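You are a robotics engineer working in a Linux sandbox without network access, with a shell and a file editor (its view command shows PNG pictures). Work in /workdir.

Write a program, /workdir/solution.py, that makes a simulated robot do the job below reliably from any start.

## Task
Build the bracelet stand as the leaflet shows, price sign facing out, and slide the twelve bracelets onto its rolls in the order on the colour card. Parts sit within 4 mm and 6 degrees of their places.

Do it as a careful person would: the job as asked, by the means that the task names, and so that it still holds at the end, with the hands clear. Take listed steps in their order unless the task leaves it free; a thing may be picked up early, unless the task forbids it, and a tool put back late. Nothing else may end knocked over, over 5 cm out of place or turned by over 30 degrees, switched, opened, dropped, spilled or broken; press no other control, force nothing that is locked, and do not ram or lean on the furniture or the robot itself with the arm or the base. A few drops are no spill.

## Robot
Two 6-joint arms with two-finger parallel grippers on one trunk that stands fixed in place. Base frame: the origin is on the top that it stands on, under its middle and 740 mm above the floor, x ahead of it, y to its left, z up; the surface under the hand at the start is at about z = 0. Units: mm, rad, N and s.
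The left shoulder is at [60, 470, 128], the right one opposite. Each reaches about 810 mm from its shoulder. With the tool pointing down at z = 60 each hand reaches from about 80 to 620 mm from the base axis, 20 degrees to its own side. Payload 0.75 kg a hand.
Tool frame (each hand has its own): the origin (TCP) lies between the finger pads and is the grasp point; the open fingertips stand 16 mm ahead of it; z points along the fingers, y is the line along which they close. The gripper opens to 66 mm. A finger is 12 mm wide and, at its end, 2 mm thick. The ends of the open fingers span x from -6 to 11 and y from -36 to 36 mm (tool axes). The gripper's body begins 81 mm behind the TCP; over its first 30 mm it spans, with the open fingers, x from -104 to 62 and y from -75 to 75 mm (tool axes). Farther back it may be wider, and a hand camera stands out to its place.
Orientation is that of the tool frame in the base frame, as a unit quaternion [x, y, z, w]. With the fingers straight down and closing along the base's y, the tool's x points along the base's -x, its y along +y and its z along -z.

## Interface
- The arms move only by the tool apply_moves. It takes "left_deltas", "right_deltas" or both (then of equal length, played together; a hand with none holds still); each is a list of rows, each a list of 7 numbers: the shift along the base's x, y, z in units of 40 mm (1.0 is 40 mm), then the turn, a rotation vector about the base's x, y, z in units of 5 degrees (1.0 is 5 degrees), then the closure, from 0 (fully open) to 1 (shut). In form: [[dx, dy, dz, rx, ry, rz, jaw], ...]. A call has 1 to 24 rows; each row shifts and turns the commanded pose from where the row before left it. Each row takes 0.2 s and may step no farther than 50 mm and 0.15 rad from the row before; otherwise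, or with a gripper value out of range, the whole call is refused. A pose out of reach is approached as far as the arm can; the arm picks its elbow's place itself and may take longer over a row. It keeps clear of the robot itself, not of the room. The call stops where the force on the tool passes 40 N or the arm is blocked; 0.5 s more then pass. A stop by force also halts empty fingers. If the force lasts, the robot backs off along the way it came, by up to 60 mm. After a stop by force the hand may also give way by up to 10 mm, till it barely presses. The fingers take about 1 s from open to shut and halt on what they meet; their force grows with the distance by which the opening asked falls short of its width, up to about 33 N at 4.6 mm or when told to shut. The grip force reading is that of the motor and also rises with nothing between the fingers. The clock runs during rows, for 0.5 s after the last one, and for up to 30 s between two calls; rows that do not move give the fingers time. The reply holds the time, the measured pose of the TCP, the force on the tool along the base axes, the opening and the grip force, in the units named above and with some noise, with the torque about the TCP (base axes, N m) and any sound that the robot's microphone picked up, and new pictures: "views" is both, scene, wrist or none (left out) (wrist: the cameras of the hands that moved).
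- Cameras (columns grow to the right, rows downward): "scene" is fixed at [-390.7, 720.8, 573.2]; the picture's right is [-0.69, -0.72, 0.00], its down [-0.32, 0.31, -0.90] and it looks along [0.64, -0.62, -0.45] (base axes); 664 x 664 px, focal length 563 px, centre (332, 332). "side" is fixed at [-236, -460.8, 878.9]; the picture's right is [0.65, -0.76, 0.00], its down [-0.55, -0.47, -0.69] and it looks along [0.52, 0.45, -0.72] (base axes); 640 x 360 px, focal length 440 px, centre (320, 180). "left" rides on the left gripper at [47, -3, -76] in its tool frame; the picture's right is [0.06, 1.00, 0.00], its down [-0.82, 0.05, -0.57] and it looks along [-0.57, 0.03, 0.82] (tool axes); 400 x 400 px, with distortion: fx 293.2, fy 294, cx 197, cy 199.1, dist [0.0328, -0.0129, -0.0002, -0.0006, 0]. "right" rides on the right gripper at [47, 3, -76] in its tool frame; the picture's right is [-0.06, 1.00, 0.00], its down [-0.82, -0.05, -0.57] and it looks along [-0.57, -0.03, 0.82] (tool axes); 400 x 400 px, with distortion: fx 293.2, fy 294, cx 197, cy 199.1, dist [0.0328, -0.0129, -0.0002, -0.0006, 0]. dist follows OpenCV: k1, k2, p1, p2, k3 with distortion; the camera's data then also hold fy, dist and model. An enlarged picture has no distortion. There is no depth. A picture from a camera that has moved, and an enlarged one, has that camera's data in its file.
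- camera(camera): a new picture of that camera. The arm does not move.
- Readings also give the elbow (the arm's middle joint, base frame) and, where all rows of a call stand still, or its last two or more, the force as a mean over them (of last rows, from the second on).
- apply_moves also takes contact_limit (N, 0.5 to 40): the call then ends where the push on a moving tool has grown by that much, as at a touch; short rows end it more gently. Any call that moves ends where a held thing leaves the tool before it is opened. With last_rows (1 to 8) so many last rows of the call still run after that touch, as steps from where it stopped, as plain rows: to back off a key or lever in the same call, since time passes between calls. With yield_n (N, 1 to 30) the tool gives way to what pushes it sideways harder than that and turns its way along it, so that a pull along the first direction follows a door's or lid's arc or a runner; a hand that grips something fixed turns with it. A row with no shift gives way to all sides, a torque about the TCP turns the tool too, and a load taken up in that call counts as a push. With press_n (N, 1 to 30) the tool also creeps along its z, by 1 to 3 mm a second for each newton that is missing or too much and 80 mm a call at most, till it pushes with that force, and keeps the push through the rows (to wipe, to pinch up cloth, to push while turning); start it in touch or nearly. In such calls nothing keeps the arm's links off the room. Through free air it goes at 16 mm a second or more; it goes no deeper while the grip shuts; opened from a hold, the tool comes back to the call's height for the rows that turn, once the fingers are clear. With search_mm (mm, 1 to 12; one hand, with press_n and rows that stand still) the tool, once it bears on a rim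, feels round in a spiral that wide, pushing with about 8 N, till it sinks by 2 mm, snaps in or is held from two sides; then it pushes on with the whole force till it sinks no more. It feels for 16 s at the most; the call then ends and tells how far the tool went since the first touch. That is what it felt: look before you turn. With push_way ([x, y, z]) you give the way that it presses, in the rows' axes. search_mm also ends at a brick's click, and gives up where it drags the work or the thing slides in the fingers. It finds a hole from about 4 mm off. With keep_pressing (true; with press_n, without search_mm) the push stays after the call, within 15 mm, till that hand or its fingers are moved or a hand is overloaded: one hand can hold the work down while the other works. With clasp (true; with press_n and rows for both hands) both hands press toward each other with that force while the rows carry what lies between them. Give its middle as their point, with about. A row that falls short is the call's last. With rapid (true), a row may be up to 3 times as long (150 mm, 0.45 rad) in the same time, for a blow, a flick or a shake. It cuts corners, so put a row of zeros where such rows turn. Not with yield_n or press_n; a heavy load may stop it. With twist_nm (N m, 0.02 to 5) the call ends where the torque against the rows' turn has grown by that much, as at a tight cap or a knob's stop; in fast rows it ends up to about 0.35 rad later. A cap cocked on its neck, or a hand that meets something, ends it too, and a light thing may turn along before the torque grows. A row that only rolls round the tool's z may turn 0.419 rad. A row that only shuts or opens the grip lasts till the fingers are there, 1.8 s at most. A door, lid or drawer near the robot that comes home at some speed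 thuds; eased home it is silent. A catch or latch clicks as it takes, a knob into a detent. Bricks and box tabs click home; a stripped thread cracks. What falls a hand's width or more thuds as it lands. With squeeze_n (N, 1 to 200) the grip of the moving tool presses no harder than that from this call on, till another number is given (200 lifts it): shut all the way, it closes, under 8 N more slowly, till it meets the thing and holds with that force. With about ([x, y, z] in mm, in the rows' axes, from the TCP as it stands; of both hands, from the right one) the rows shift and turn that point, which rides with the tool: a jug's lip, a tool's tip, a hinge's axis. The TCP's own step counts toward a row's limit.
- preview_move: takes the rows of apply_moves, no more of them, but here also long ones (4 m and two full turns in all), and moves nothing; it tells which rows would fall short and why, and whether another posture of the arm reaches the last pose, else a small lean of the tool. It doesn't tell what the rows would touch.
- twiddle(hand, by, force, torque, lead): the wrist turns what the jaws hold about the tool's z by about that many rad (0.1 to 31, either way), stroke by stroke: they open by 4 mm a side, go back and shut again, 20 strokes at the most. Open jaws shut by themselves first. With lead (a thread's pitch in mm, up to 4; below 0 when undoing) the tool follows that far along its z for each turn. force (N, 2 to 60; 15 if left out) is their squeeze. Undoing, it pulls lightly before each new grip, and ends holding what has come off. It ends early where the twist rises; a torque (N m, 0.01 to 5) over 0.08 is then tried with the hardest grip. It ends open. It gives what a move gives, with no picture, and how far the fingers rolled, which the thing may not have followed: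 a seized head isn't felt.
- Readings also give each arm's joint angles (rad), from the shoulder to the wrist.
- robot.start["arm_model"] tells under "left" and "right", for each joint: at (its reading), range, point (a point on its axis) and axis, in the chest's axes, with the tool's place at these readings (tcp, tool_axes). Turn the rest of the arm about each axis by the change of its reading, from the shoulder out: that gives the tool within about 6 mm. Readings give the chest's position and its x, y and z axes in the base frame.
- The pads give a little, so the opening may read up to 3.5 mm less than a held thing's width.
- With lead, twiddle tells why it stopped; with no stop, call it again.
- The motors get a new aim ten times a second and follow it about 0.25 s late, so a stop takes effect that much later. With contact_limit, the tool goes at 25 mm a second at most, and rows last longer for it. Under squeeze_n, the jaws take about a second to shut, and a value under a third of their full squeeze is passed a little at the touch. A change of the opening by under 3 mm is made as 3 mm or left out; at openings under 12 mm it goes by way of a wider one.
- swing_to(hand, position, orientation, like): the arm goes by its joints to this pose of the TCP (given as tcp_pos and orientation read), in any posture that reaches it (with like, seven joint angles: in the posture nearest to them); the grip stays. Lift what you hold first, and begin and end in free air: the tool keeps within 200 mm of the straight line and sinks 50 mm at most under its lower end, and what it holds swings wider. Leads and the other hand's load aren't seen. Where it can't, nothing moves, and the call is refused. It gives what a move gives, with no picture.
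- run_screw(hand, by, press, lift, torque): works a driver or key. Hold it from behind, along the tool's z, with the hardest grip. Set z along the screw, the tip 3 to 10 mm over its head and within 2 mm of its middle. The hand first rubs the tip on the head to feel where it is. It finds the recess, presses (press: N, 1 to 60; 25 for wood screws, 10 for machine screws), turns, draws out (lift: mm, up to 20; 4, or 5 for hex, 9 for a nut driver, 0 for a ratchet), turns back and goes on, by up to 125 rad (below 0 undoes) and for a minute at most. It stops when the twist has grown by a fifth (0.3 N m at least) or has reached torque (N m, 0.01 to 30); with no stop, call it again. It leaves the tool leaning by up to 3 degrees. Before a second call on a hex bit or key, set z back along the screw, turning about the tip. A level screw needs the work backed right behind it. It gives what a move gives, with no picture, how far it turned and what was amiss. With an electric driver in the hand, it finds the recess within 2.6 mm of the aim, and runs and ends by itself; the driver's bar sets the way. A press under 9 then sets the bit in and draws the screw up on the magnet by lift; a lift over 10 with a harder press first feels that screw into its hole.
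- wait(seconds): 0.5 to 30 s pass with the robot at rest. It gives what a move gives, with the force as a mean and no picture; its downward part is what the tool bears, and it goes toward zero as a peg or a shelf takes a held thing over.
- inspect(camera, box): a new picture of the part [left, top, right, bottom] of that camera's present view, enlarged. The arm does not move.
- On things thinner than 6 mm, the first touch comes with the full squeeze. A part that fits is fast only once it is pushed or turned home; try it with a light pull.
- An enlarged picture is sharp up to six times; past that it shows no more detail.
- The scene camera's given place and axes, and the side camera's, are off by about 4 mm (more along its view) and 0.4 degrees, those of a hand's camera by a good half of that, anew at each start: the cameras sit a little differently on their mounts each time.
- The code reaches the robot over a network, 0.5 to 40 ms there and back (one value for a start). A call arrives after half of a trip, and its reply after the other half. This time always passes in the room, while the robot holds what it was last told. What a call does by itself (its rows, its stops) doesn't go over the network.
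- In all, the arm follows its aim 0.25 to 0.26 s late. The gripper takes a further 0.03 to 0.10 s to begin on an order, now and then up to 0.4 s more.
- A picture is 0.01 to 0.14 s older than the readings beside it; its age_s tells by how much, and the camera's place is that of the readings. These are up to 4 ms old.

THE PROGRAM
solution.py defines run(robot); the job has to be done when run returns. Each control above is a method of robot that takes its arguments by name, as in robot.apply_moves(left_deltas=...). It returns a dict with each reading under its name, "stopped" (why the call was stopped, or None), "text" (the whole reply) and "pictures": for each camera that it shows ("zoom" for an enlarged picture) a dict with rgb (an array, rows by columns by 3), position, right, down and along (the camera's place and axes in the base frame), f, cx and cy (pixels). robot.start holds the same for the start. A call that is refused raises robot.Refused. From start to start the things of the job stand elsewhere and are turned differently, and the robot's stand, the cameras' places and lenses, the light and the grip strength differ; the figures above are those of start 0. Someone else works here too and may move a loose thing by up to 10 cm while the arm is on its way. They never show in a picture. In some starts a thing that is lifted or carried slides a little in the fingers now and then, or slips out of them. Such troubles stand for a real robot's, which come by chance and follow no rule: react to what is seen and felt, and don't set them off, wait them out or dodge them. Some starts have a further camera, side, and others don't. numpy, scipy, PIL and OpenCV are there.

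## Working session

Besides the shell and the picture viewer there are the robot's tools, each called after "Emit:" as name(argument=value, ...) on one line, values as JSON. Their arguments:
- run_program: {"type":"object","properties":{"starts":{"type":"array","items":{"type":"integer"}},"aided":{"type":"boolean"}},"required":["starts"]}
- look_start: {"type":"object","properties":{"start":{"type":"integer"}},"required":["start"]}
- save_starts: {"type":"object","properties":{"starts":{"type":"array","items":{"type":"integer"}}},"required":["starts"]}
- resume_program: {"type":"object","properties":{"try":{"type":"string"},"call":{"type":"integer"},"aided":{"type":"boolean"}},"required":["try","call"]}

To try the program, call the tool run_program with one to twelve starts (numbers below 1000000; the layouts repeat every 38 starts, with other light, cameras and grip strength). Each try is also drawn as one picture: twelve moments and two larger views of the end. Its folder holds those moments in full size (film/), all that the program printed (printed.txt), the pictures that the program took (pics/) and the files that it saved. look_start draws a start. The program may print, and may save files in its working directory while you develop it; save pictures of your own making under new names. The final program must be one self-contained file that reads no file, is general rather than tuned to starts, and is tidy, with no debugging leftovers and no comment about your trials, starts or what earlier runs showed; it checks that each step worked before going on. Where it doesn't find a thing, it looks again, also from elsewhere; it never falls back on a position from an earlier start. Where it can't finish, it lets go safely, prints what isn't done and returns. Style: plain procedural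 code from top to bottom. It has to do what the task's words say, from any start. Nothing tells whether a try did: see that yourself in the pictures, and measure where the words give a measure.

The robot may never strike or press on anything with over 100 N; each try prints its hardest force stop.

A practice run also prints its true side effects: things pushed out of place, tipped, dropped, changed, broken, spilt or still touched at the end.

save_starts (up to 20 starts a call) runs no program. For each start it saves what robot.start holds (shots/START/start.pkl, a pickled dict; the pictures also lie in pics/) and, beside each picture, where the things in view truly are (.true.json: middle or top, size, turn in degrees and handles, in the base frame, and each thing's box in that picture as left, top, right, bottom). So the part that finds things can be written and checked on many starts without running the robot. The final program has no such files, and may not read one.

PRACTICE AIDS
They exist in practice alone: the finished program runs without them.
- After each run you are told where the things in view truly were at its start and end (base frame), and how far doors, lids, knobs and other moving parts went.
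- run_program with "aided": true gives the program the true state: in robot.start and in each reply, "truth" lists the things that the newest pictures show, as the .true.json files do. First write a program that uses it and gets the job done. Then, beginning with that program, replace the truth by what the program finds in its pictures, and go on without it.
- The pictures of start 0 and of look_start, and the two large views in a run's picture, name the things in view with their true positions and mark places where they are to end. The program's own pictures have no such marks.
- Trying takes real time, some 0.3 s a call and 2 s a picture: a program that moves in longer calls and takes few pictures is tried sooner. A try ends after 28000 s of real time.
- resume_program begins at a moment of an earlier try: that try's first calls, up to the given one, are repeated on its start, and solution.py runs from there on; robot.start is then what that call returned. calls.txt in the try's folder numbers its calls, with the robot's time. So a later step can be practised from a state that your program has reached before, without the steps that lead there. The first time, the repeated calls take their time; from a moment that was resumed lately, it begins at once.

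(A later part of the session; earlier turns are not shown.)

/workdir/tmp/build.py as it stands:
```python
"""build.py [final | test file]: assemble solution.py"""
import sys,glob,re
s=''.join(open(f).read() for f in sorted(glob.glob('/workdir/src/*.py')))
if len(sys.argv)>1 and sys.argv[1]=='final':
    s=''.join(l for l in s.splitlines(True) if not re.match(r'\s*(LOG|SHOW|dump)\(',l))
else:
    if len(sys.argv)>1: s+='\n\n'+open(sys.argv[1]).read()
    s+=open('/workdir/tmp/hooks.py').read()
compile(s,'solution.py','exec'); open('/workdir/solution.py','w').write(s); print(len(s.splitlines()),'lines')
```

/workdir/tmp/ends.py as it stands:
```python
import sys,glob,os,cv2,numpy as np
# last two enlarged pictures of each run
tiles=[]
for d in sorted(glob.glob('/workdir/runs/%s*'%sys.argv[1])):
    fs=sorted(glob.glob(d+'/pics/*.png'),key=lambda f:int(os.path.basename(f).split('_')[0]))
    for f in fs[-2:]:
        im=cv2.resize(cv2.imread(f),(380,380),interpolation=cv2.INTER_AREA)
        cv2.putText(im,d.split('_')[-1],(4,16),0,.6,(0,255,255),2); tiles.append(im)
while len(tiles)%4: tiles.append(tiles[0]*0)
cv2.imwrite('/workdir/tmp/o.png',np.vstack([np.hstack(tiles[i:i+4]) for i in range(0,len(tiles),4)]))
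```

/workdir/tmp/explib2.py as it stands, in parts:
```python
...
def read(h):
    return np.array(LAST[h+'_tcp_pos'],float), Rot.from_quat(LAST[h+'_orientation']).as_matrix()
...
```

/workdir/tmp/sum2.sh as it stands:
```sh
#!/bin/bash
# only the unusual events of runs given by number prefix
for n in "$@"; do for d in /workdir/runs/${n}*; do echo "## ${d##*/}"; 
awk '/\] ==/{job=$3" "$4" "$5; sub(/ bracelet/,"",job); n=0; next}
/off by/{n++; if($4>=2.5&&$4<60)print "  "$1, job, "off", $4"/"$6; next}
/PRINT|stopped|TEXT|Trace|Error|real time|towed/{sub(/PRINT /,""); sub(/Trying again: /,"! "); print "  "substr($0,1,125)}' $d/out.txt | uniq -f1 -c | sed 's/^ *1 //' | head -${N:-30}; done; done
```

Emit:
resume_program(try="046_start266", call=530)

```text
start 266: the program ran to its end; ended at 1907 s after 348 calls; force stops 0; side effects: none; picture: runs/047_start266/film.png
truly, at the start (base frame, mm): weighted stand base middle [547.0, 102.0, 15.0], turned 96.0 degrees; short oak post middle [443.0, 362.0, 57.0], turned -71.0 degrees; velvet roll middle [395.0, -150.0, 21.0], turned -90.0 degrees; studded bracelet middle [540.0, 421.0, 10.0], turned -75.0 degrees; studded bracelet middle [104.0, 121.0, 10.0], turned -16.0 degrees; studded bracelet middle [362.0, 84.0, 10.0], turned -116.0 degrees; studded bracelet middle [153.0, 4.0, 10.0], turned 39.0 degrees; studded bracelet middle [396.0, -26.0, 10.0], turned 106.0 degrees; studded bracelet middle [142.0, -96.0, 10.0], turned -134.0 degrees; tall oak post middle [421.0, 422.0, 95.0], turned -71.0 degrees; velvet roll middle [477.0, -220.0, 21.0], turned -102.0 degrees; studded bracelet middle [285.0, 483.0, 10.0], turned 23.0 degrees; studded bracelet middle [341.0, 188.0, 10.0], turned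 167.0 degrees; studded bracelet middle [255.0, 398.0, 10.0], turned -154.0 degrees; studded bracelet middle [382.0, -313.0, 10.0], turned -17.0 degrees; studded bracelet middle [254.0, -341.0, 10.0], turned 164.0 degrees
truly, at the end (base frame, mm): weighted stand base middle [335.0, 133.0, 15.0], turned 112.0 degrees; short oak post middle [368.0, 146.0, 61.0], turned 22.0 degrees; velvet roll middle [275.0, 109.0, 191.0], turned -68.0 degrees; studded bracelet middle [257.0, 154.0, 184.0], turned 112.0 degrees; studded bracelet middle [249.0, 174.0, 184.0], turned 112.0 degrees; studded bracelet middle [265.0, 134.0, 184.0], turned -68.0 degrees; studded bracelet middle [302.0, 42.0, 184.0], turned -68.0 degrees; studded bracelet middle [286.0, 81.0, 184.0], turned -68.0 degrees; studded bracelet middle [294.0, 63.0, 184.0], turned -68.0 degrees; tall oak post middle [275.0, 109.0, 99.0], turned 22.0 degrees; velvet roll middle [368.0, 146.0, 116.0], turned -68.0 degrees; studded bracelet middle [358.0, 171.0, 109.0], turned 112.0 degrees; studded bracelet middle [341.0, 213.0, 109.0], turned 112.0 degrees; studded bracelet middle [349.0, 192.0, 109.0], turned 112.0 degrees; studded bracelet middle [378.0, 121.0, 109.0], turned -68.0 degrees; studded bracelet middle [395.0, 80.0, 109.0], turned -69.0 degrees
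```

```bash
cd /workdir; grep "PRINT\|True\|False\|off by\|stopped\|==" runs/047_start266/out.txt | cut -c1-160 | head -60
```

```text
[530] == yellow bracelet 28
[539] PRINT Trying again: no free way for the right arm
[581]    off by 3.0 mm 2.3 deg
[618]    off by 0.9 mm 1.6 deg
[618] True
[618] == purple bracelet -50
[649]    off by 0.9 mm 1.0 deg
[649] True
[649] == teal bracelet 50
[688]    off by 2.0 mm 4.0 deg
[723]    off by 1.4 mm 3.3 deg
[723] True
[723] == red bracelet -72
[754]    off by 0.8 mm 0.3 deg
[754] True
[754] == orange bracelet 72
[775] PRINT Trying again: the orange bracelet has slid in the hand
[811]    off by 1.5 mm 0.9 deg
[811] True
[811] == sign 
[819] PRINT Moving the sign to a handier spot.
[843]    off by 117.0 mm 134.3 deg
[876]    off by 1.0 mm 1.0 deg
[876] True
```

View /workdir/runs/047_start266/film.png

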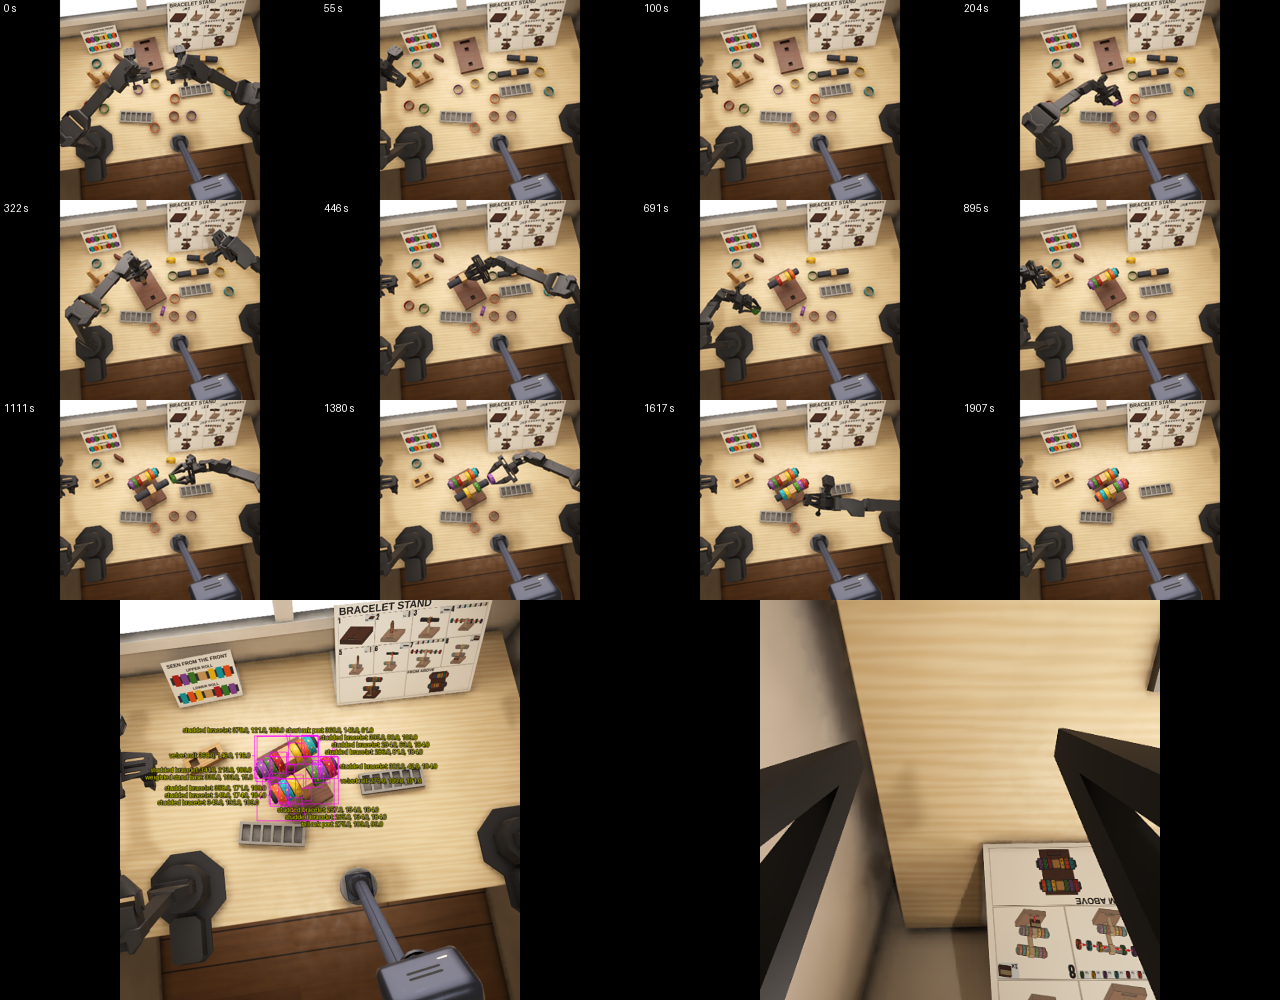

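```bash
cd /workdir; cp -r src tmp/src_047; python3 tmp/build.py; wc -l solution.py; python3 -c "import ast;ast.parse(open('solution.py').read())"; for s in 304 307 311 315 319 323 326 330; do echo -n "$((s%38)) "; done
```

```text
2153 lines
2153 solution.py
0 3 7 11 15 19 22 26 
```

Emit:
run_program(starts=[304,307,311,315,319,323,326,330])

```text
start 304: the program ran to its end; ended at 2124 s after 949 calls; force stops 0; side effects: none; picture: runs/048_start304/film.png
truly, at the start (base frame, mm): weighted stand base middle [547.0, 102.0, 15.0], turned 96.0 degrees; short oak post middle [443.0, 362.0, 57.0], turned -71.0 degrees; velvet roll middle [395.0, -150.0, 21.0], turned -90.0 degrees; studded bracelet middle [540.0, 421.0, 10.0], turned -75.0 degrees; studded bracelet middle [104.0, 121.0, 10.0], turned -16.0 degrees; studded bracelet middle [362.0, 84.0, 10.0], turned -116.0 degrees; studded bracelet middle [153.0, 4.0, 10.0], turned 39.0 degrees; studded bracelet middle [396.0, -26.0, 10.0], turned 106.0 degrees; studded bracelet middle [142.0, -96.0, 10.0], turned -134.0 degrees; tall oak post middle [421.0, 422.0, 95.0], turned -71.0 degrees; velvet roll middle [477.0, -220.0, 21.0], turned -102.0 degrees; studded bracelet middle [285.0, 483.0, 10.0], turned 23.0 degrees; studded bracelet middle [341.0, 188.0, 10.0], turned 167.0 degrees; studded bracelet middle [255.0, 398.0, 10.0], turned -154.0 degrees; studded bracelet middle [382.0, -313.0, 10.0], turned -17.0 degrees; studded bracelet middle [254.0, -341.0, 10.0], turned 164.0 degrees
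truly, at the end (base frame, mm): weighted stand base middle [337.0, 142.0, 15.0], turned 109.0 degrees; short oak post middle [370.0, 153.0, 61.0], turned 19.0 degrees; velvet roll middle [276.0, 120.0, 191.0], turned -70.0 degrees; studded bracelet middle [259.0, 166.0, 184.0], turned 110.0 degrees; studded bracelet middle [252.0, 188.0, 184.0], turned 109.0 degrees; studded bracelet middle [267.0, 145.0, 184.0], turned 110.0 degrees; studded bracelet middle [300.0, 51.0, 184.0], turned -71.0 degrees; studded bracelet middle [286.0, 92.0, 184.0], turned -71.0 degrees; studded bracelet middle [293.0, 73.0, 184.0], turned -70.0 degrees; tall oak post middle [276.0, 120.0, 99.0], turned 19.0 degrees; velvet roll middle [370.0, 153.0, 116.0], turned -71.0 degrees; studded bracelet middle [361.0, 179.0, 109.0], turned 108.0 degrees; studded bracelet middle [347.0, 220.0, 109.0], turned 109.0 degrees; studded bracelet middle [354.0, 200.0, 109.0], turned 109.0 degrees; studded bracelet middle [380.0, 125.0, 109.0], turned -70.0 degrees; studded bracelet middle [394.0, 86.0, 109.0], turned -71.0 degrees

start 307: the program ran to its end; ended at 1618 s after 729 calls; force stops 0; side effects: none; picture: runs/048_start307/film.png
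truly, at the start (base frame, mm): weighted stand base middle [395.0, 100.0, 15.0], turned -90.0 degrees; short oak post middle [524.0, 347.0, 57.0], turned -101.0 degrees; velvet roll middle [394.0, -233.0, 21.0], turned -90.0 degrees; studded bracelet middle [535.0, 230.0, 10.0], turned -26.0 degrees; studded bracelet middle [183.0, 366.0, 10.0], turned -25.0 degrees; studded bracelet middle [384.0, 475.0, 10.0], turned 30.0 degrees; studded bracelet middle [336.0, -10.0, 10.0], turned 178.0 degrees; studded bracelet middle [315.0, -282.0, 10.0], turned 81.0 degrees; studded bracelet middle [95.0, -113.0, 10.0], turned -16.0 degrees; tall oak post middle [536.0, 409.0, 95.0], turned -101.0 degrees; velvet roll middle [472.0, -171.0, 21.0], turned -91.0 degrees; studded bracelet middle [169.0, 223.0, 10.0], turned 16.0 degrees; studded bracelet middle [426.0, 267.0, 10.0], turned 173.0 degrees; studded bracelet middle [299.0, 543.0, 10.0], turned 168.0 degrees; studded bracelet middle [141.0, -285.0, 10.0], turned -125.0 degrees; studded bracelet middle [194.0, 26.0, 10.0], turned -7.0 degrees
truly, at the end (base frame, mm): weighted stand base middle [395.0, 100.0, 15.0], turned -90.0 degrees; short oak post middle [360.0, 100.0, 61.0], turned 180.0 degrees; velvet roll middle [360.0, 100.0, 116.0], turned -90.0 degrees; studded bracelet middle [460.0, 50.0, 184.0], turned -89.0 degrees; studded bracelet middle [360.0, 150.0, 109.0], turned 90.0 degrees; studded bracelet middle [360.0, 127.0, 109.0], turned 90.0 degrees; studded bracelet middle [360.0, 74.0, 109.0], turned -90.0 degrees; studded bracelet middle [359.0, 51.0, 109.0], turned -90.0 degrees; studded bracelet middle [359.0, 28.0, 109.0], turned -91.0 degrees; tall oak post middle [460.0, 100.0, 99.0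], turned 91.0 degrees; velvet roll middle [460.0, 100.0, 191.0], turned -89.0 degrees; studded bracelet middle [459.0, 171.0, 184.0], turned 91.0 degrees; studded bracelet middle [459.0, 149.0, 184.0], turned 91.0 degrees; studded bracelet middle [459.0, 128.0, 184.0], turned 89.0 degrees; studded bracelet middle [460.0, 71.0, 184.0], turned -89.0 degrees; studded bracelet middle [360.0, 171.0, 109.0], turned 90.0 degrees

start 311: the program ran to its end; ended at 1647 s after 731 calls; force stops 0; side effects: none; picture: runs/048_start311/film.png
truly, at the start (base frame, mm): weighted stand base middle [371.0, -71.0, 15.0], turned -93.0 degrees; short oak post middle [531.0, 85.0, 57.0], turned -65.0 degrees; velvet roll middle [395.0, -350.0, 21.0], turned -90.0 degrees; studded bracelet middle [399.0, 224.0, 10.0], turned -168.0 degrees; studded bracelet middle [134.0, 119.0, 10.0], turned -63.0 degrees; studded bracelet middle [385.0, 142.0, 10.0], turned 44.0 degrees; studded bracelet middle [460.0, -261.0, 10.0], turned -1.0 degrees; studded bracelet middle [345.0, -505.0, 10.0], turned -179.0 degrees; studded bracelet middle [72.0, -329.0, 10.0], turned -78.0 degrees; tall oak post middle [503.0, 142.0, 95.0], turned -65.0 degrees; velvet roll middle [457.0, -416.0, 21.0], turned 92.0 degrees; studded bracelet middle [170.0, 305.0, 10.0], turned -169.0 degrees; studded bracelet middle [424.0, 60.0, 10.0], turned -113.0 degrees; studded bracelet middle [556.0, -35.0, 10.0], turned 83.0 degrees; studded bracelet middle [250.0, -551.0, 10.0], turned 164.0 degrees; studded bracelet middle [101.0, -187.0, 10.0], turned -60.0 degrees
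truly, at the end (base frame, mm): weighted stand base middle [371.0, -71.0, 15.0], turned -93.0 degrees; short oak post middle [337.0, -69.0, 61.0], turned 176.0 degrees; velvet roll middle [436.0, -75.0, 191.0], turned 87.0 degrees; studded bracelet middle [341.0, 3.0, 109.0], turned 86.0 degrees; studded bracelet middle [432.0, -147.0, 184.0], turned -93.0 degrees; studded bracelet middle [338.0, -41.0, 109.0], turned 87.0 degrees; studded bracelet middle [335.0, -98.0, 109.0], turned -94.0 degrees; studded bracelet middle [333.0, -118.0, 109.0], turned -94.0 degrees; studded bracelet middle [332.0, -140.0, 109.0], turned -94.0 degrees; tall oak post middle [436.0, -75.0, 99.0], turned 177.0 degrees; velvet roll middle [336.0, -68.0, 116.0], turned 86.0 degrees; studded bracelet middle [440.0, -2.0, 184.0], turned 87.0 degrees; studded bracelet middle [439.0, -26.0, 184.0], turned 87.0 degrees; studded bracelet middle [438.0, -47.0, 184.0], turned -93.0 degrees; studded bracelet middle [435.0, -102.0, 184.0], turned -93.0 degrees; studded bracelet middle [434.0, -125.0, 184.0], turned -93.0 degrees

start 315: the program ran to its end; ended at 1691 s after 767 calls; force stops 0; side effects: none; picture: runs/048_start315/film.png
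truly, at the start (base frame, mm): weighted stand base middle [481.0, 22.0, 15.0], turned 180.0 degrees; short oak post middle [474.0, 198.0, 57.0], turned -110.0 degrees; velvet roll middle [395.0, -250.0, 21.0], turned -90.0 degrees; studded bracelet middle [554.0, 387.0, 10.0], turned 81.0 degrees; studded bracelet middle [469.0, 420.0, 10.0], turned 92.0 degrees; studded bracelet middle [387.0, 188.0, 10.0], turned -118.0 degrees; studded bracelet middle [358.0, 35.0, 10.0], turned -95.0 degrees; studded bracelet middle [189.0, -326.0, 10.0], turned -173.0 degrees; studded bracelet middle [299.0, -187.0, 28.0], turned 176.0 degrees; tall oak post middle [496.0, 258.0, 95.0], turned -110.0 degrees; velvet roll middle [483.0, -307.0, 21.0], turned -77.0 degrees; studded bracelet middle [236.0, 415.0, 10.0], turned -155.0 degrees; studded bracelet middle [378.0, 353.0, 10.0], turned -111.0 degrees; studded bracelet middle [184.0, 273.0, 10.0], turned -122.0 degrees; studded bracelet middle [132.0, -240.0, 32.0], turned -122.0 degrees; studded bracelet middle [304.0, -407.0, 10.0], turned -77.0 degrees
truly, at the end (base frame, mm): weighted stand base middle [356.0, -16.0, 15.0], turned -112.0 degrees; short oak post middle [324.0, -3.0, 61.0], turned 67.0 degrees; velvet roll middle [324.0, -3.0, 116.0], turned -113.0 degrees; studded bracelet middle [352.0, 63.0, 109.0], turned 68.0 degrees; studded bracelet middle [344.0, 43.0, 109.0], turned 67.0 degrees; studded bracelet middle [335.0, 23.0, 109.0], turned 67.0 degrees; studded bracelet middle [313.0, -29.0, 109.0], turned -113.0 degrees; studded bracelet middle [304.0, -49.0, 109.0], turned -112.0 degrees; studded bracelet middle [296.0, -69.0, 109.0], turned -113.0 degrees; tall oak post middle [417.0, -41.0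, 99.0], turned -22.0 degrees; velvet roll middle [416.0, -40.0, 191.0], turned -112.0 degrees; studded bracelet middle [444.0, 26.0, 184.0], turned 68.0 degrees; studded bracelet middle [435.0, 5.0, 184.0], turned 69.0 degrees; studded bracelet middle [427.0, -14.0, 184.0], turned 69.0 degrees; studded bracelet middle [407.0, -65.0, 184.0], turned -112.0 degrees; studded bracelet middle [398.0, -85.0, 184.0], turned -112.0 degrees

start 319: the program ran to its end; ended at 1603 s after 707 calls; force stops 0; side effects: none; picture: runs/048_start319/film.png
truly, at the start (base frame, mm): weighted stand base middle [395.0, 0.0, 15.0], turned -90.0 degrees; short oak post middle [430.0, 200.0, 57.0], turned -94.0 degrees; velvet roll middle [387.0, -280.0, 21.0], turned -85.0 degrees; studded bracelet middle [128.0, 134.0, 10.0], turned 129.0 degrees; studded bracelet middle [553.0, 243.0, 10.0], turned 129.0 degrees; studded bracelet middle [235.0, 70.0, 10.0], turned 58.0 degrees; studded bracelet middle [203.0, -80.0, 10.0], turned -93.0 degrees; studded bracelet middle [108.0, -299.0, 10.0], turned 130.0 degrees; studded bracelet middle [349.0, -123.0, 10.0], turned 121.0 degrees; tall oak post middle [435.0, 264.0, 95.0], turned -94.0 degrees; velvet roll middle [474.0, -251.0, 21.0], turned -91.0 degrees; studded bracelet middle [122.0, 239.0, 10.0], turned -33.0 degrees; studded bracelet middle [586.0, -2.0, 10.0], turned 169.0 degrees; studded bracelet middle [380.0, 471.0, 10.0], turned -166.0 degrees; studded bracelet middle [221.0, -425.0, 10.0], turned -46.0 degrees; studded bracelet middle [113.0, -182.0, 10.0], turned -30.0 degrees
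truly, at the end (base frame, mm): weighted stand base middle [395.0, 0.0, 15.0], turned -90.0 degrees; short oak post middle [360.0, 0.0, 61.0], turned 180.0 degrees; velvet roll middle [360.0, 0.0, 116.0], turned 90.0 degrees; studded bracelet middle [360.0, 71.0, 109.0], turned 90.0 degrees; studded bracelet middle [360.0, 51.0, 109.0], turned 91.0 degrees; studded bracelet middle [360.0, 28.0, 109.0], turned 90.0 degrees; studded bracelet middle [360.0, -30.0, 109.0], turned -90.0 degrees; studded bracelet middle [360.0, -50.0, 109.0], turned -90.0 degrees; studded bracelet middle [459.0, 51.0, 184.0], turned -89.0 degrees; tall oak post middle [460.0, 0.0, 99.0], turned -91.0 degrees; velvet roll middle [460.0, 0.0, 191.0], turned -90.0 degrees; studded bracelet middle [459.0, 73.0, 184.0], turned 90.0 degrees; studded bracelet middle [360.0, -72.0, 109.0], turned -90.0 degrees; studded bracelet middle [459.0, 28.0, 184.0], turned 88.0 degrees; studded bracelet middle [460.0, -28.0, 184.0], turned -88.0 degrees; studded bracelet middle [460.0, -51.0, 184.0], turned -89.0 degrees

start 323: the program ran to its end; ended at 1619 s after 708 calls; force stops 0; side effects: none; picture: runs/048_start323/film.png
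truly, at the start (base frame, mm): weighted stand base middle [395.0, 0.0, 15.0], turned -90.0 degrees; short oak post middle [462.0, 269.0, 57.0], turned -73.0 degrees; velvet roll middle [393.0, -232.0, 21.0], turned -80.0 degrees; studded bracelet middle [201.0, 365.0, 10.0], turned 94.0 degrees; studded bracelet middle [164.0, 126.0, 10.0], turned 159.0 degrees; studded bracelet middle [356.0, 239.0, 10.0], turned 178.0 degrees; studded bracelet middle [436.0, -420.0, 10.0], turned 82.0 degrees; studded bracelet middle [252.0, -424.0, 10.0], turned 123.0 degrees; studded bracelet middle [298.0, 107.0, 10.0], turned -154.0 degrees; tall oak post middle [443.0, 330.0, 95.0], turned -73.0 degrees; velvet roll middle [474.0, -263.0, 21.0], turned -90.0 degrees; studded bracelet middle [521.0, 260.0, 10.0], turned 20.0 degrees; studded bracelet middle [405.0, 147.0, 10.0], turned -49.0 degrees; studded bracelet middle [590.0, 69.0, 10.0], turned -94.0 degrees; studded bracelet middle [177.0, -327.0, 10.0], turned 0.0 degrees; studded bracelet middle [166.0, -156.0, 10.0], turned -19.0 degrees
truly, at the end (base frame, mm): weighted stand base middle [395.0, 0.0, 15.0], turned -90.0 degrees; short oak post middle [360.0, 0.0, 61.0], turned 180.0 degrees; velvet roll middle [360.0, 1.0, 116.0], turned 90.0 degrees; studded bracelet middle [360.0, 71.0, 109.0], turned 90.0 degrees; studded bracelet middle [360.0, 50.0, 109.0], turned 90.0 degrees; studded bracelet middle [360.0, 29.0, 109.0], turned 90.0 degrees; studded bracelet middle [360.0, -28.0, 109.0], turned -90.0 degrees; studded bracelet middle [360.0, -50.0, 109.0], turned -91.0 degrees; studded bracelet middle [359.0, -71.0, 109.0], turned -90.0 degrees; tall oak post middle [460.0, 0.0, 99.0], turned -90.0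 degrees; velvet roll middle [460.0, 0.0, 191.0], turned -90.0 degrees; studded bracelet middle [460.0, 73.0, 184.0], turned 90.0 degrees; studded bracelet middle [460.0, 50.0, 184.0], turned 90.0 degrees; studded bracelet middle [460.0, 28.0, 184.0], turned 90.0 degrees; studded bracelet middle [460.0, -28.0, 184.0], turned -90.0 degrees; studded bracelet middle [460.0, -49.0, 184.0], turned -91.0 degrees

start 326: the program ran to its end; ended at 1459 s after 658 calls; force stops 0; side effects: none; picture: runs/048_start326/film.png
truly, at the start (base frame, mm): weighted stand base middle [395.0, 100.0, 15.0], turned -90.0 degrees; short oak post middle [479.0, 335.0, 57.0], turned -98.0 degrees; velvet roll middle [395.0, -150.0, 21.0], turned -90.0 degrees; studded bracelet middle [393.0, 309.0, 10.0], turned 125.0 degrees; studded bracelet middle [521.0, 233.0, 10.0], turned 124.0 degrees; studded bracelet middle [389.0, 425.0, 10.0], turned 139.0 degrees; studded bracelet middle [326.0, -294.0, 10.0], turned 120.0 degrees; studded bracelet middle [290.0, -195.0, 32.0], turned -90.0 degrees; studded bracelet middle [156.0, -270.0, 10.0], turned 16.0 degrees; tall oak post middle [488.0, 398.0, 95.0], turned -98.0 degrees; velvet roll middle [482.0, -181.0, 21.0], turned -75.0 degrees; studded bracelet middle [128.0, 213.0, 10.0], turned -99.0 degrees; studded bracelet middle [197.0, 322.0, 10.0], turned -66.0 degrees; studded bracelet middle [244.0, 99.0, 10.0], turned -4.0 degrees; studded bracelet middle [470.0, -38.0, 10.0], turned -46.0 degrees; studded bracelet middle [148.0, -40.0, 10.0], turned 92.0 degrees
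truly, at the end (base frame, mm): weighted stand base middle [395.0, 100.0, 15.0], turned -90.0 degrees; short oak post middle [360.0, 100.0, 61.0], turned 180.0 degrees; velvet roll middle [360.0, 100.0, 116.0], turned -90.0 degrees; studded bracelet middle [360.0, 170.0, 109.0], turned 91.0 degrees; studded bracelet middle [360.0, 150.0, 109.0], turned 91.0 degrees; studded bracelet middle [360.0, 127.0, 109.0], turned 90.0 degrees; studded bracelet middle [360.0, 71.0, 109.0], turned -90.0 degrees; studded bracelet middle [359.0, 50.0, 109.0], turned -90.0 degrees; studded bracelet middle [359.0, 27.0, 109.0], turned -91.0 degrees; tall oak post middle [460.0, 100.0, 99.0], turned 90.0 degrees; velvet roll middle [460.0, 100.0, 191.0], turned -90.0 degrees; studded bracelet middle [459.0, 172.0, 184.0], turned 90.0 degrees; studded bracelet middle [460.0, 149.0, 184.0], turned 91.0 degrees; studded bracelet middle [460.0, 126.0, 184.0], turned 90.0 degrees; studded bracelet middle [460.0, 72.0, 184.0], turned -90.0 degrees; studded bracelet middle [460.0, 52.0, 184.0], turned -89.0 degrees

start 330: the program ran to its end; ended at 2144 s after 941 calls; force stops 0; side effects: none; picture: runs/048_start330/film.png
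truly, at the start (base frame, mm): weighted stand base middle [370.0, 19.0, 15.0], turned 1.0 degrees; short oak post middle [478.0, 189.0, 57.0], turned -93.0 degrees; velvet roll middle [387.0, -326.0, 21.0], turned 107.0 degrees; studded bracelet middle [555.0, 397.0, 10.0], turned -174.0 degrees; studded bracelet middle [117.0, 303.0, 10.0], turned -145.0 degrees; studded bracelet middle [516.0, 55.0, 10.0], turned 86.0 degrees; studded bracelet middle [121.0, -56.0, 10.0], turned -138.0 degrees; studded bracelet middle [110.0, -177.0, 10.0], turned -45.0 degrees; studded bracelet middle [382.0, -125.0, 28.0], turned -83.0 degrees; tall oak post middle [482.0, 253.0, 95.0], turned -93.0 degrees; velvet roll middle [470.0, -250.0, 21.0], turned -90.0 degrees; studded bracelet middle [274.0, 393.0, 10.0], turned 120.0 degrees; studded bracelet middle [186.0, 61.0, 10.0], turned -21.0 degrees; studded bracelet middle [164.0, 168.0, 10.0], turned 123.0 degrees; studded bracelet middle [381.0, -175.0, 10.0], turned 41.0 degrees; studded bracelet middle [204.0, -126.0, 10.0], turned 34.0 degrees
truly, at the end (base frame, mm): weighted stand base middle [370.0, 19.0, 15.0], turned 1.0 degrees; short oak post middle [371.0, -16.0, 61.0], turned -178.0 degrees; velvet roll middle [371.0, -16.0, 116.0], turned -178.0 degrees; studded bracelet middle [419.0, 86.0, 184.0], turned -178.0 degrees; studded bracelet middle [442.0, 87.0, 184.0], turned -179.0 degrees; studded bracelet middle [399.0, 85.0, 184.0], turned 2.0 degrees; studded bracelet middle [298.0, 83.0, 184.0], turned -178.0 degrees; studded bracelet middle [422.0, -14.0, 109.0], turned 2.0 degrees; studded bracelet middle [445.0, -13.0, 109.0], turned -178.0 degrees; tall oak post middle [369.0, 84.0, 99.0],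 turned -88.0 degrees; velvet roll middle [369.0, 85.0, 191.0], turned -179.0 degrees; studded bracelet middle [399.0, -15.0, 109.0], turned -178.0 degrees; studded bracelet middle [319.0, 83.0, 184.0], turned -179.0 degrees; studded bracelet middle [340.0, 84.0, 184.0], turned -179.0 degrees; studded bracelet middle [345.0, -17.0, 109.0], turned -178.0 degrees; studded bracelet middle [300.0, -18.0, 109.0], turned -178.0 degrees
```

```bash
cd /workdir; N=40 tmp/sum2.sh 048 | grep -v "Looking for the base\|towed\|real time" | cut -c1-110; python3 tmp/ends.py 048
```

```text
## 048_start304
  [60] Moving the yellow bracelet to a handier spot.
  [84] Moving the purple bracelet to a handier spot.
  [176] Moving the roll to a handier spot.
  [197] ! the roll is not where it was
  [199] Looking for the roll
  [251] TEXT ['right hand out of reach, approached as far as the arm can: row 2 (row 2: joint 5 at its end (1 
  [663] yellow 28 off 2.8/2.9
      2   [854] Moving the sign to a handier spot.
  [947] The stand is built.
## 048_start307
  [61] Moving the red bracelet to a handier spot.
  [86] Moving the orange bracelet to a handier spot.
  [572] Moving the teal bracelet to a handier spot.
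  [727] The stand is built.
## 048_start311
  [61] Moving the green bracelet to a handier spot.
  [89] Moving the purple bracelet to a handier spot.
  [686] ! the sign does not go in
  [700] ! the sign has slid in the hand
  [729] The stand is built.
## 048_start315
  [60] Moving the red bracelet to a handier spot.
  [62] ! the red bracelet is not where it was
  [66] Moving the red bracelet to a handier spot.
  [90] Moving the orange bracelet to a handier spot.
  [708] Moving the sign to a handier spot.
  [765] The stand is built.
## 048_start319
  [60] Moving the purple bracelet to a handier spot.
  [382] ! the tall post has slid in the hand
  [451] roll   off 2.5/0.8
  [516] Moving the purple bracelet to a handier spot.
  [705] The stand is built.
## 048_start323
  [60] Moving the green bracelet to a handier spot.
  [321] Moving the purple bracelet to a handier spot.
  [706] The stand is built.
## 048_start326
  [393] ! the roll does not go in
  [656] The stand is built.
## 048_start330
  [62] Moving the yellow bracelet to a handier spot.
  [94] Moving the sign to a handier spot.
  [230] Moving the red bracelet to a handier spot.
  [325] Moving the green bracelet to a handier spot.
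  [494] Moving the roll to a handier spot.
  [676] Moving the teal bracelet to a handier spot.
  [775] Moving the orange bracelet to a handier spot.
  [873] orange 72 off 2.7/1.3
  [875] Moving the sign to a handier spot.
  [939] The stand is built.
```

View /workdir/tmp/o.png

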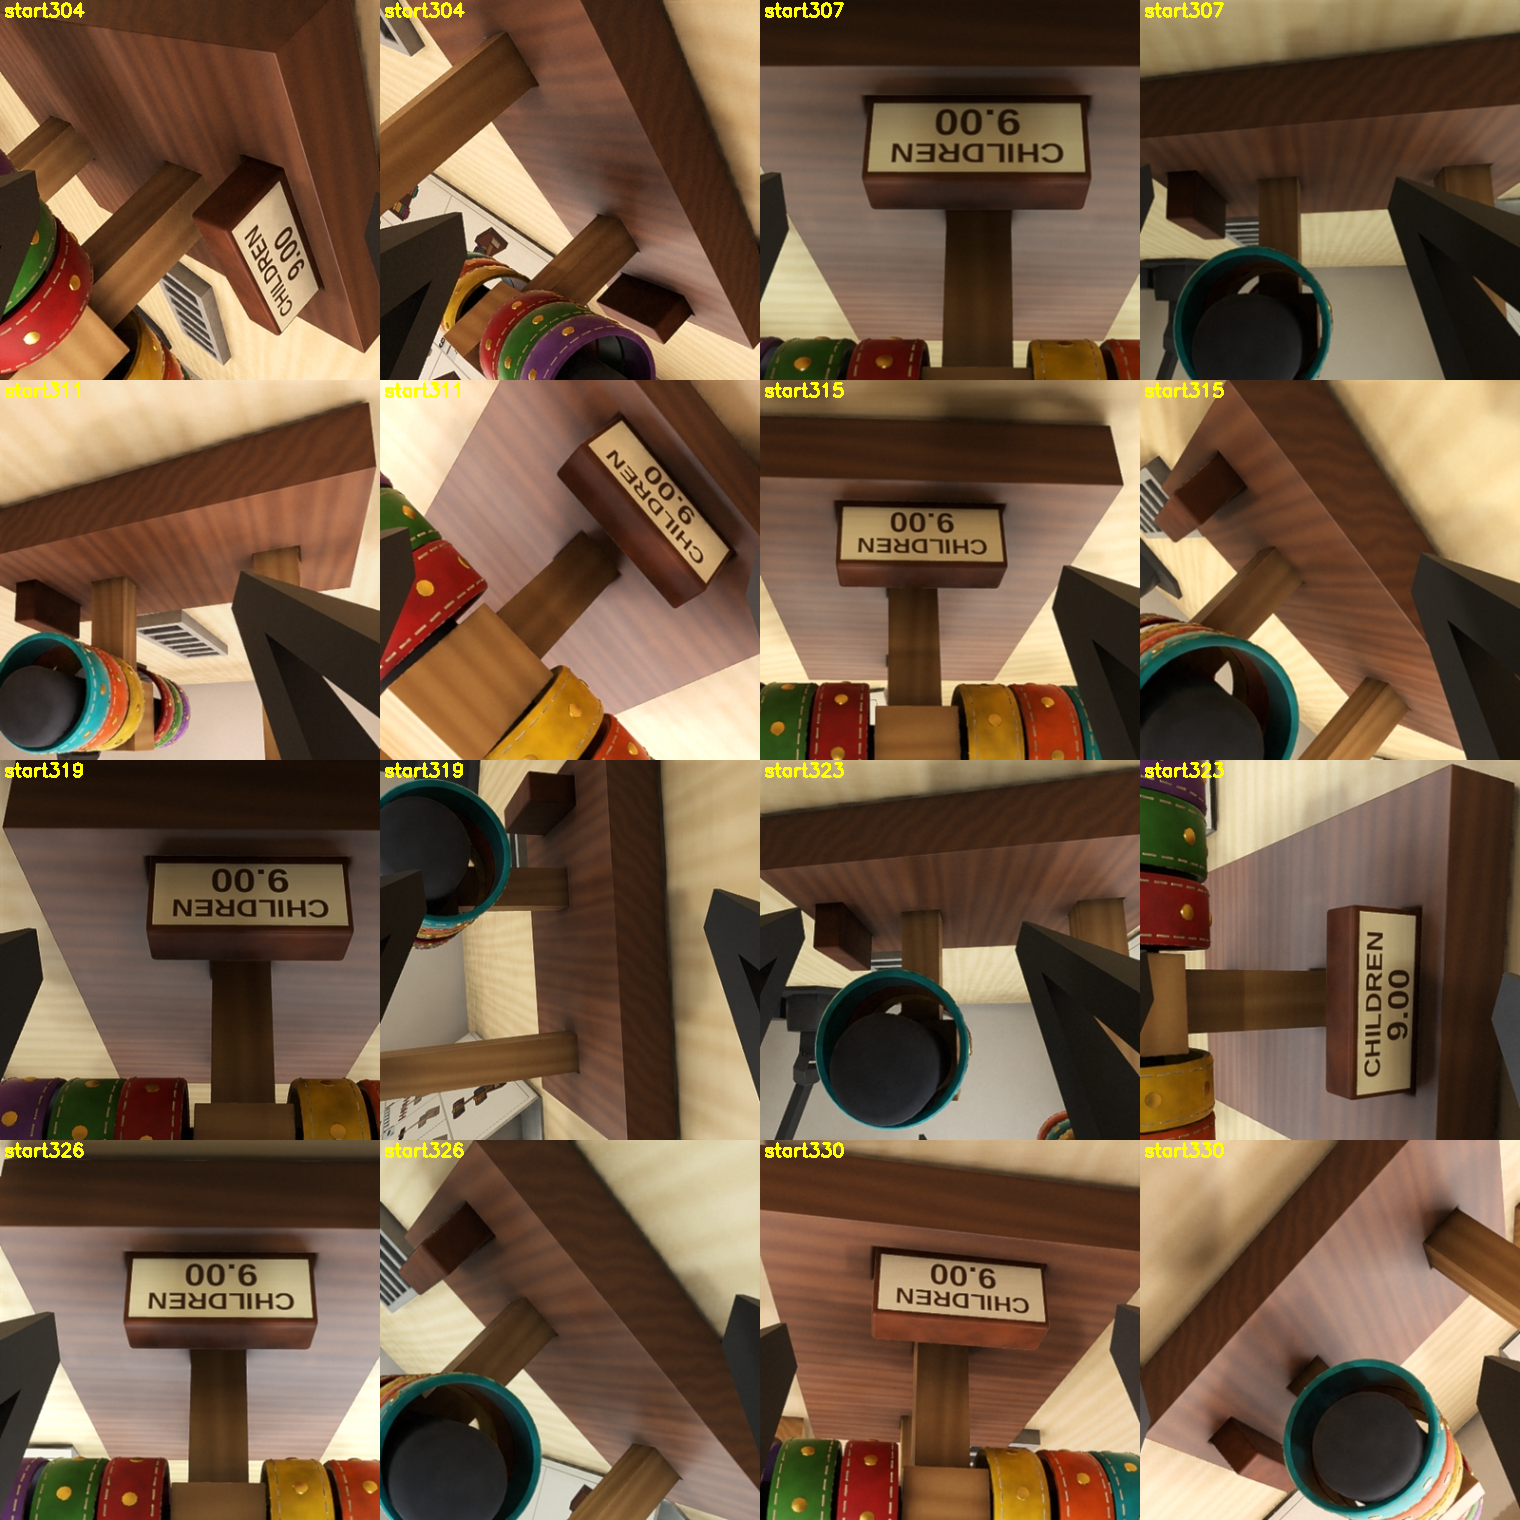

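```bash
cd /workdir; python3 tmp/build.py final; python3 tmp/unused.py; cp solution.py tmp/final_049.py; grep -n "open(\|pickle\|LOG\|SHOW\|dump(\|truth\|import " solution.py | head -20; grep -n -i "start [0-9]\|trial\|earlier run\|debug" solution.py | head; sed -n 1,40p solution.py
```

```text
2043 lines
unused local read_card vote
undefined []
longest 136 over 130: 12
[]
7:import cv2
8:import numpy as np
9:from numpy.linalg import inv, norm
10:from scipy.ndimage import gaussian_filter1d
11:from scipy.optimize import least_squares
12:from scipy.spatial.distance import cdist
13:from scipy.spatial.transform import Rotation
"""Builds the bracelet stand and threads the twelve bracelets onto its rolls.

The hand cameras find every part by its colour and edges. Both arms are calibrated on the
stand's base, each part is looked at again just before it is taken, and each placement is
measured before the next step begins. Lengths are in mm, poses are 4 x 4 matrices.
"""
import cv2
import numpy as np
from numpy.linalg import inv, norm
from scipy.ndimage import gaussian_filter1d
from scipy.optimize import least_squares
from scipy.spatial.distance import cdist
from scipy.spatial.transform import Rotation

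DEG = np.pi / 180
X, Y, Z = np.eye(3)
HANDS = ('left', 'right')
RANDOM = np.random.default_rng(0)


class Setback(Exception):
    """A step did not work out and has to be tried afresh."""


# ---------------------------------------------------------------- poses

def frame(shift=(0, 0, 0), rotation=(0, 0, 0)):
    shift, rotation = np.broadcast_arrays(np.asarray(shift, float), np.asarray(rotation, float))
    pose = np.zeros(shift.shape[:-1] + (4, 4))
    pose[..., :3, :3] = Rotation.from_rotvec(rotation.reshape(-1, 3).copy()).as_matrix().reshape(shift.shape + (3,))
    pose[..., :3, 3] = shift
    pose[..., 3, 3] = 1
    return pose


def turn(axis, angle):
    return frame(rotation=np.multiply.outer(angle, axis))


def apply(pose, points):
```

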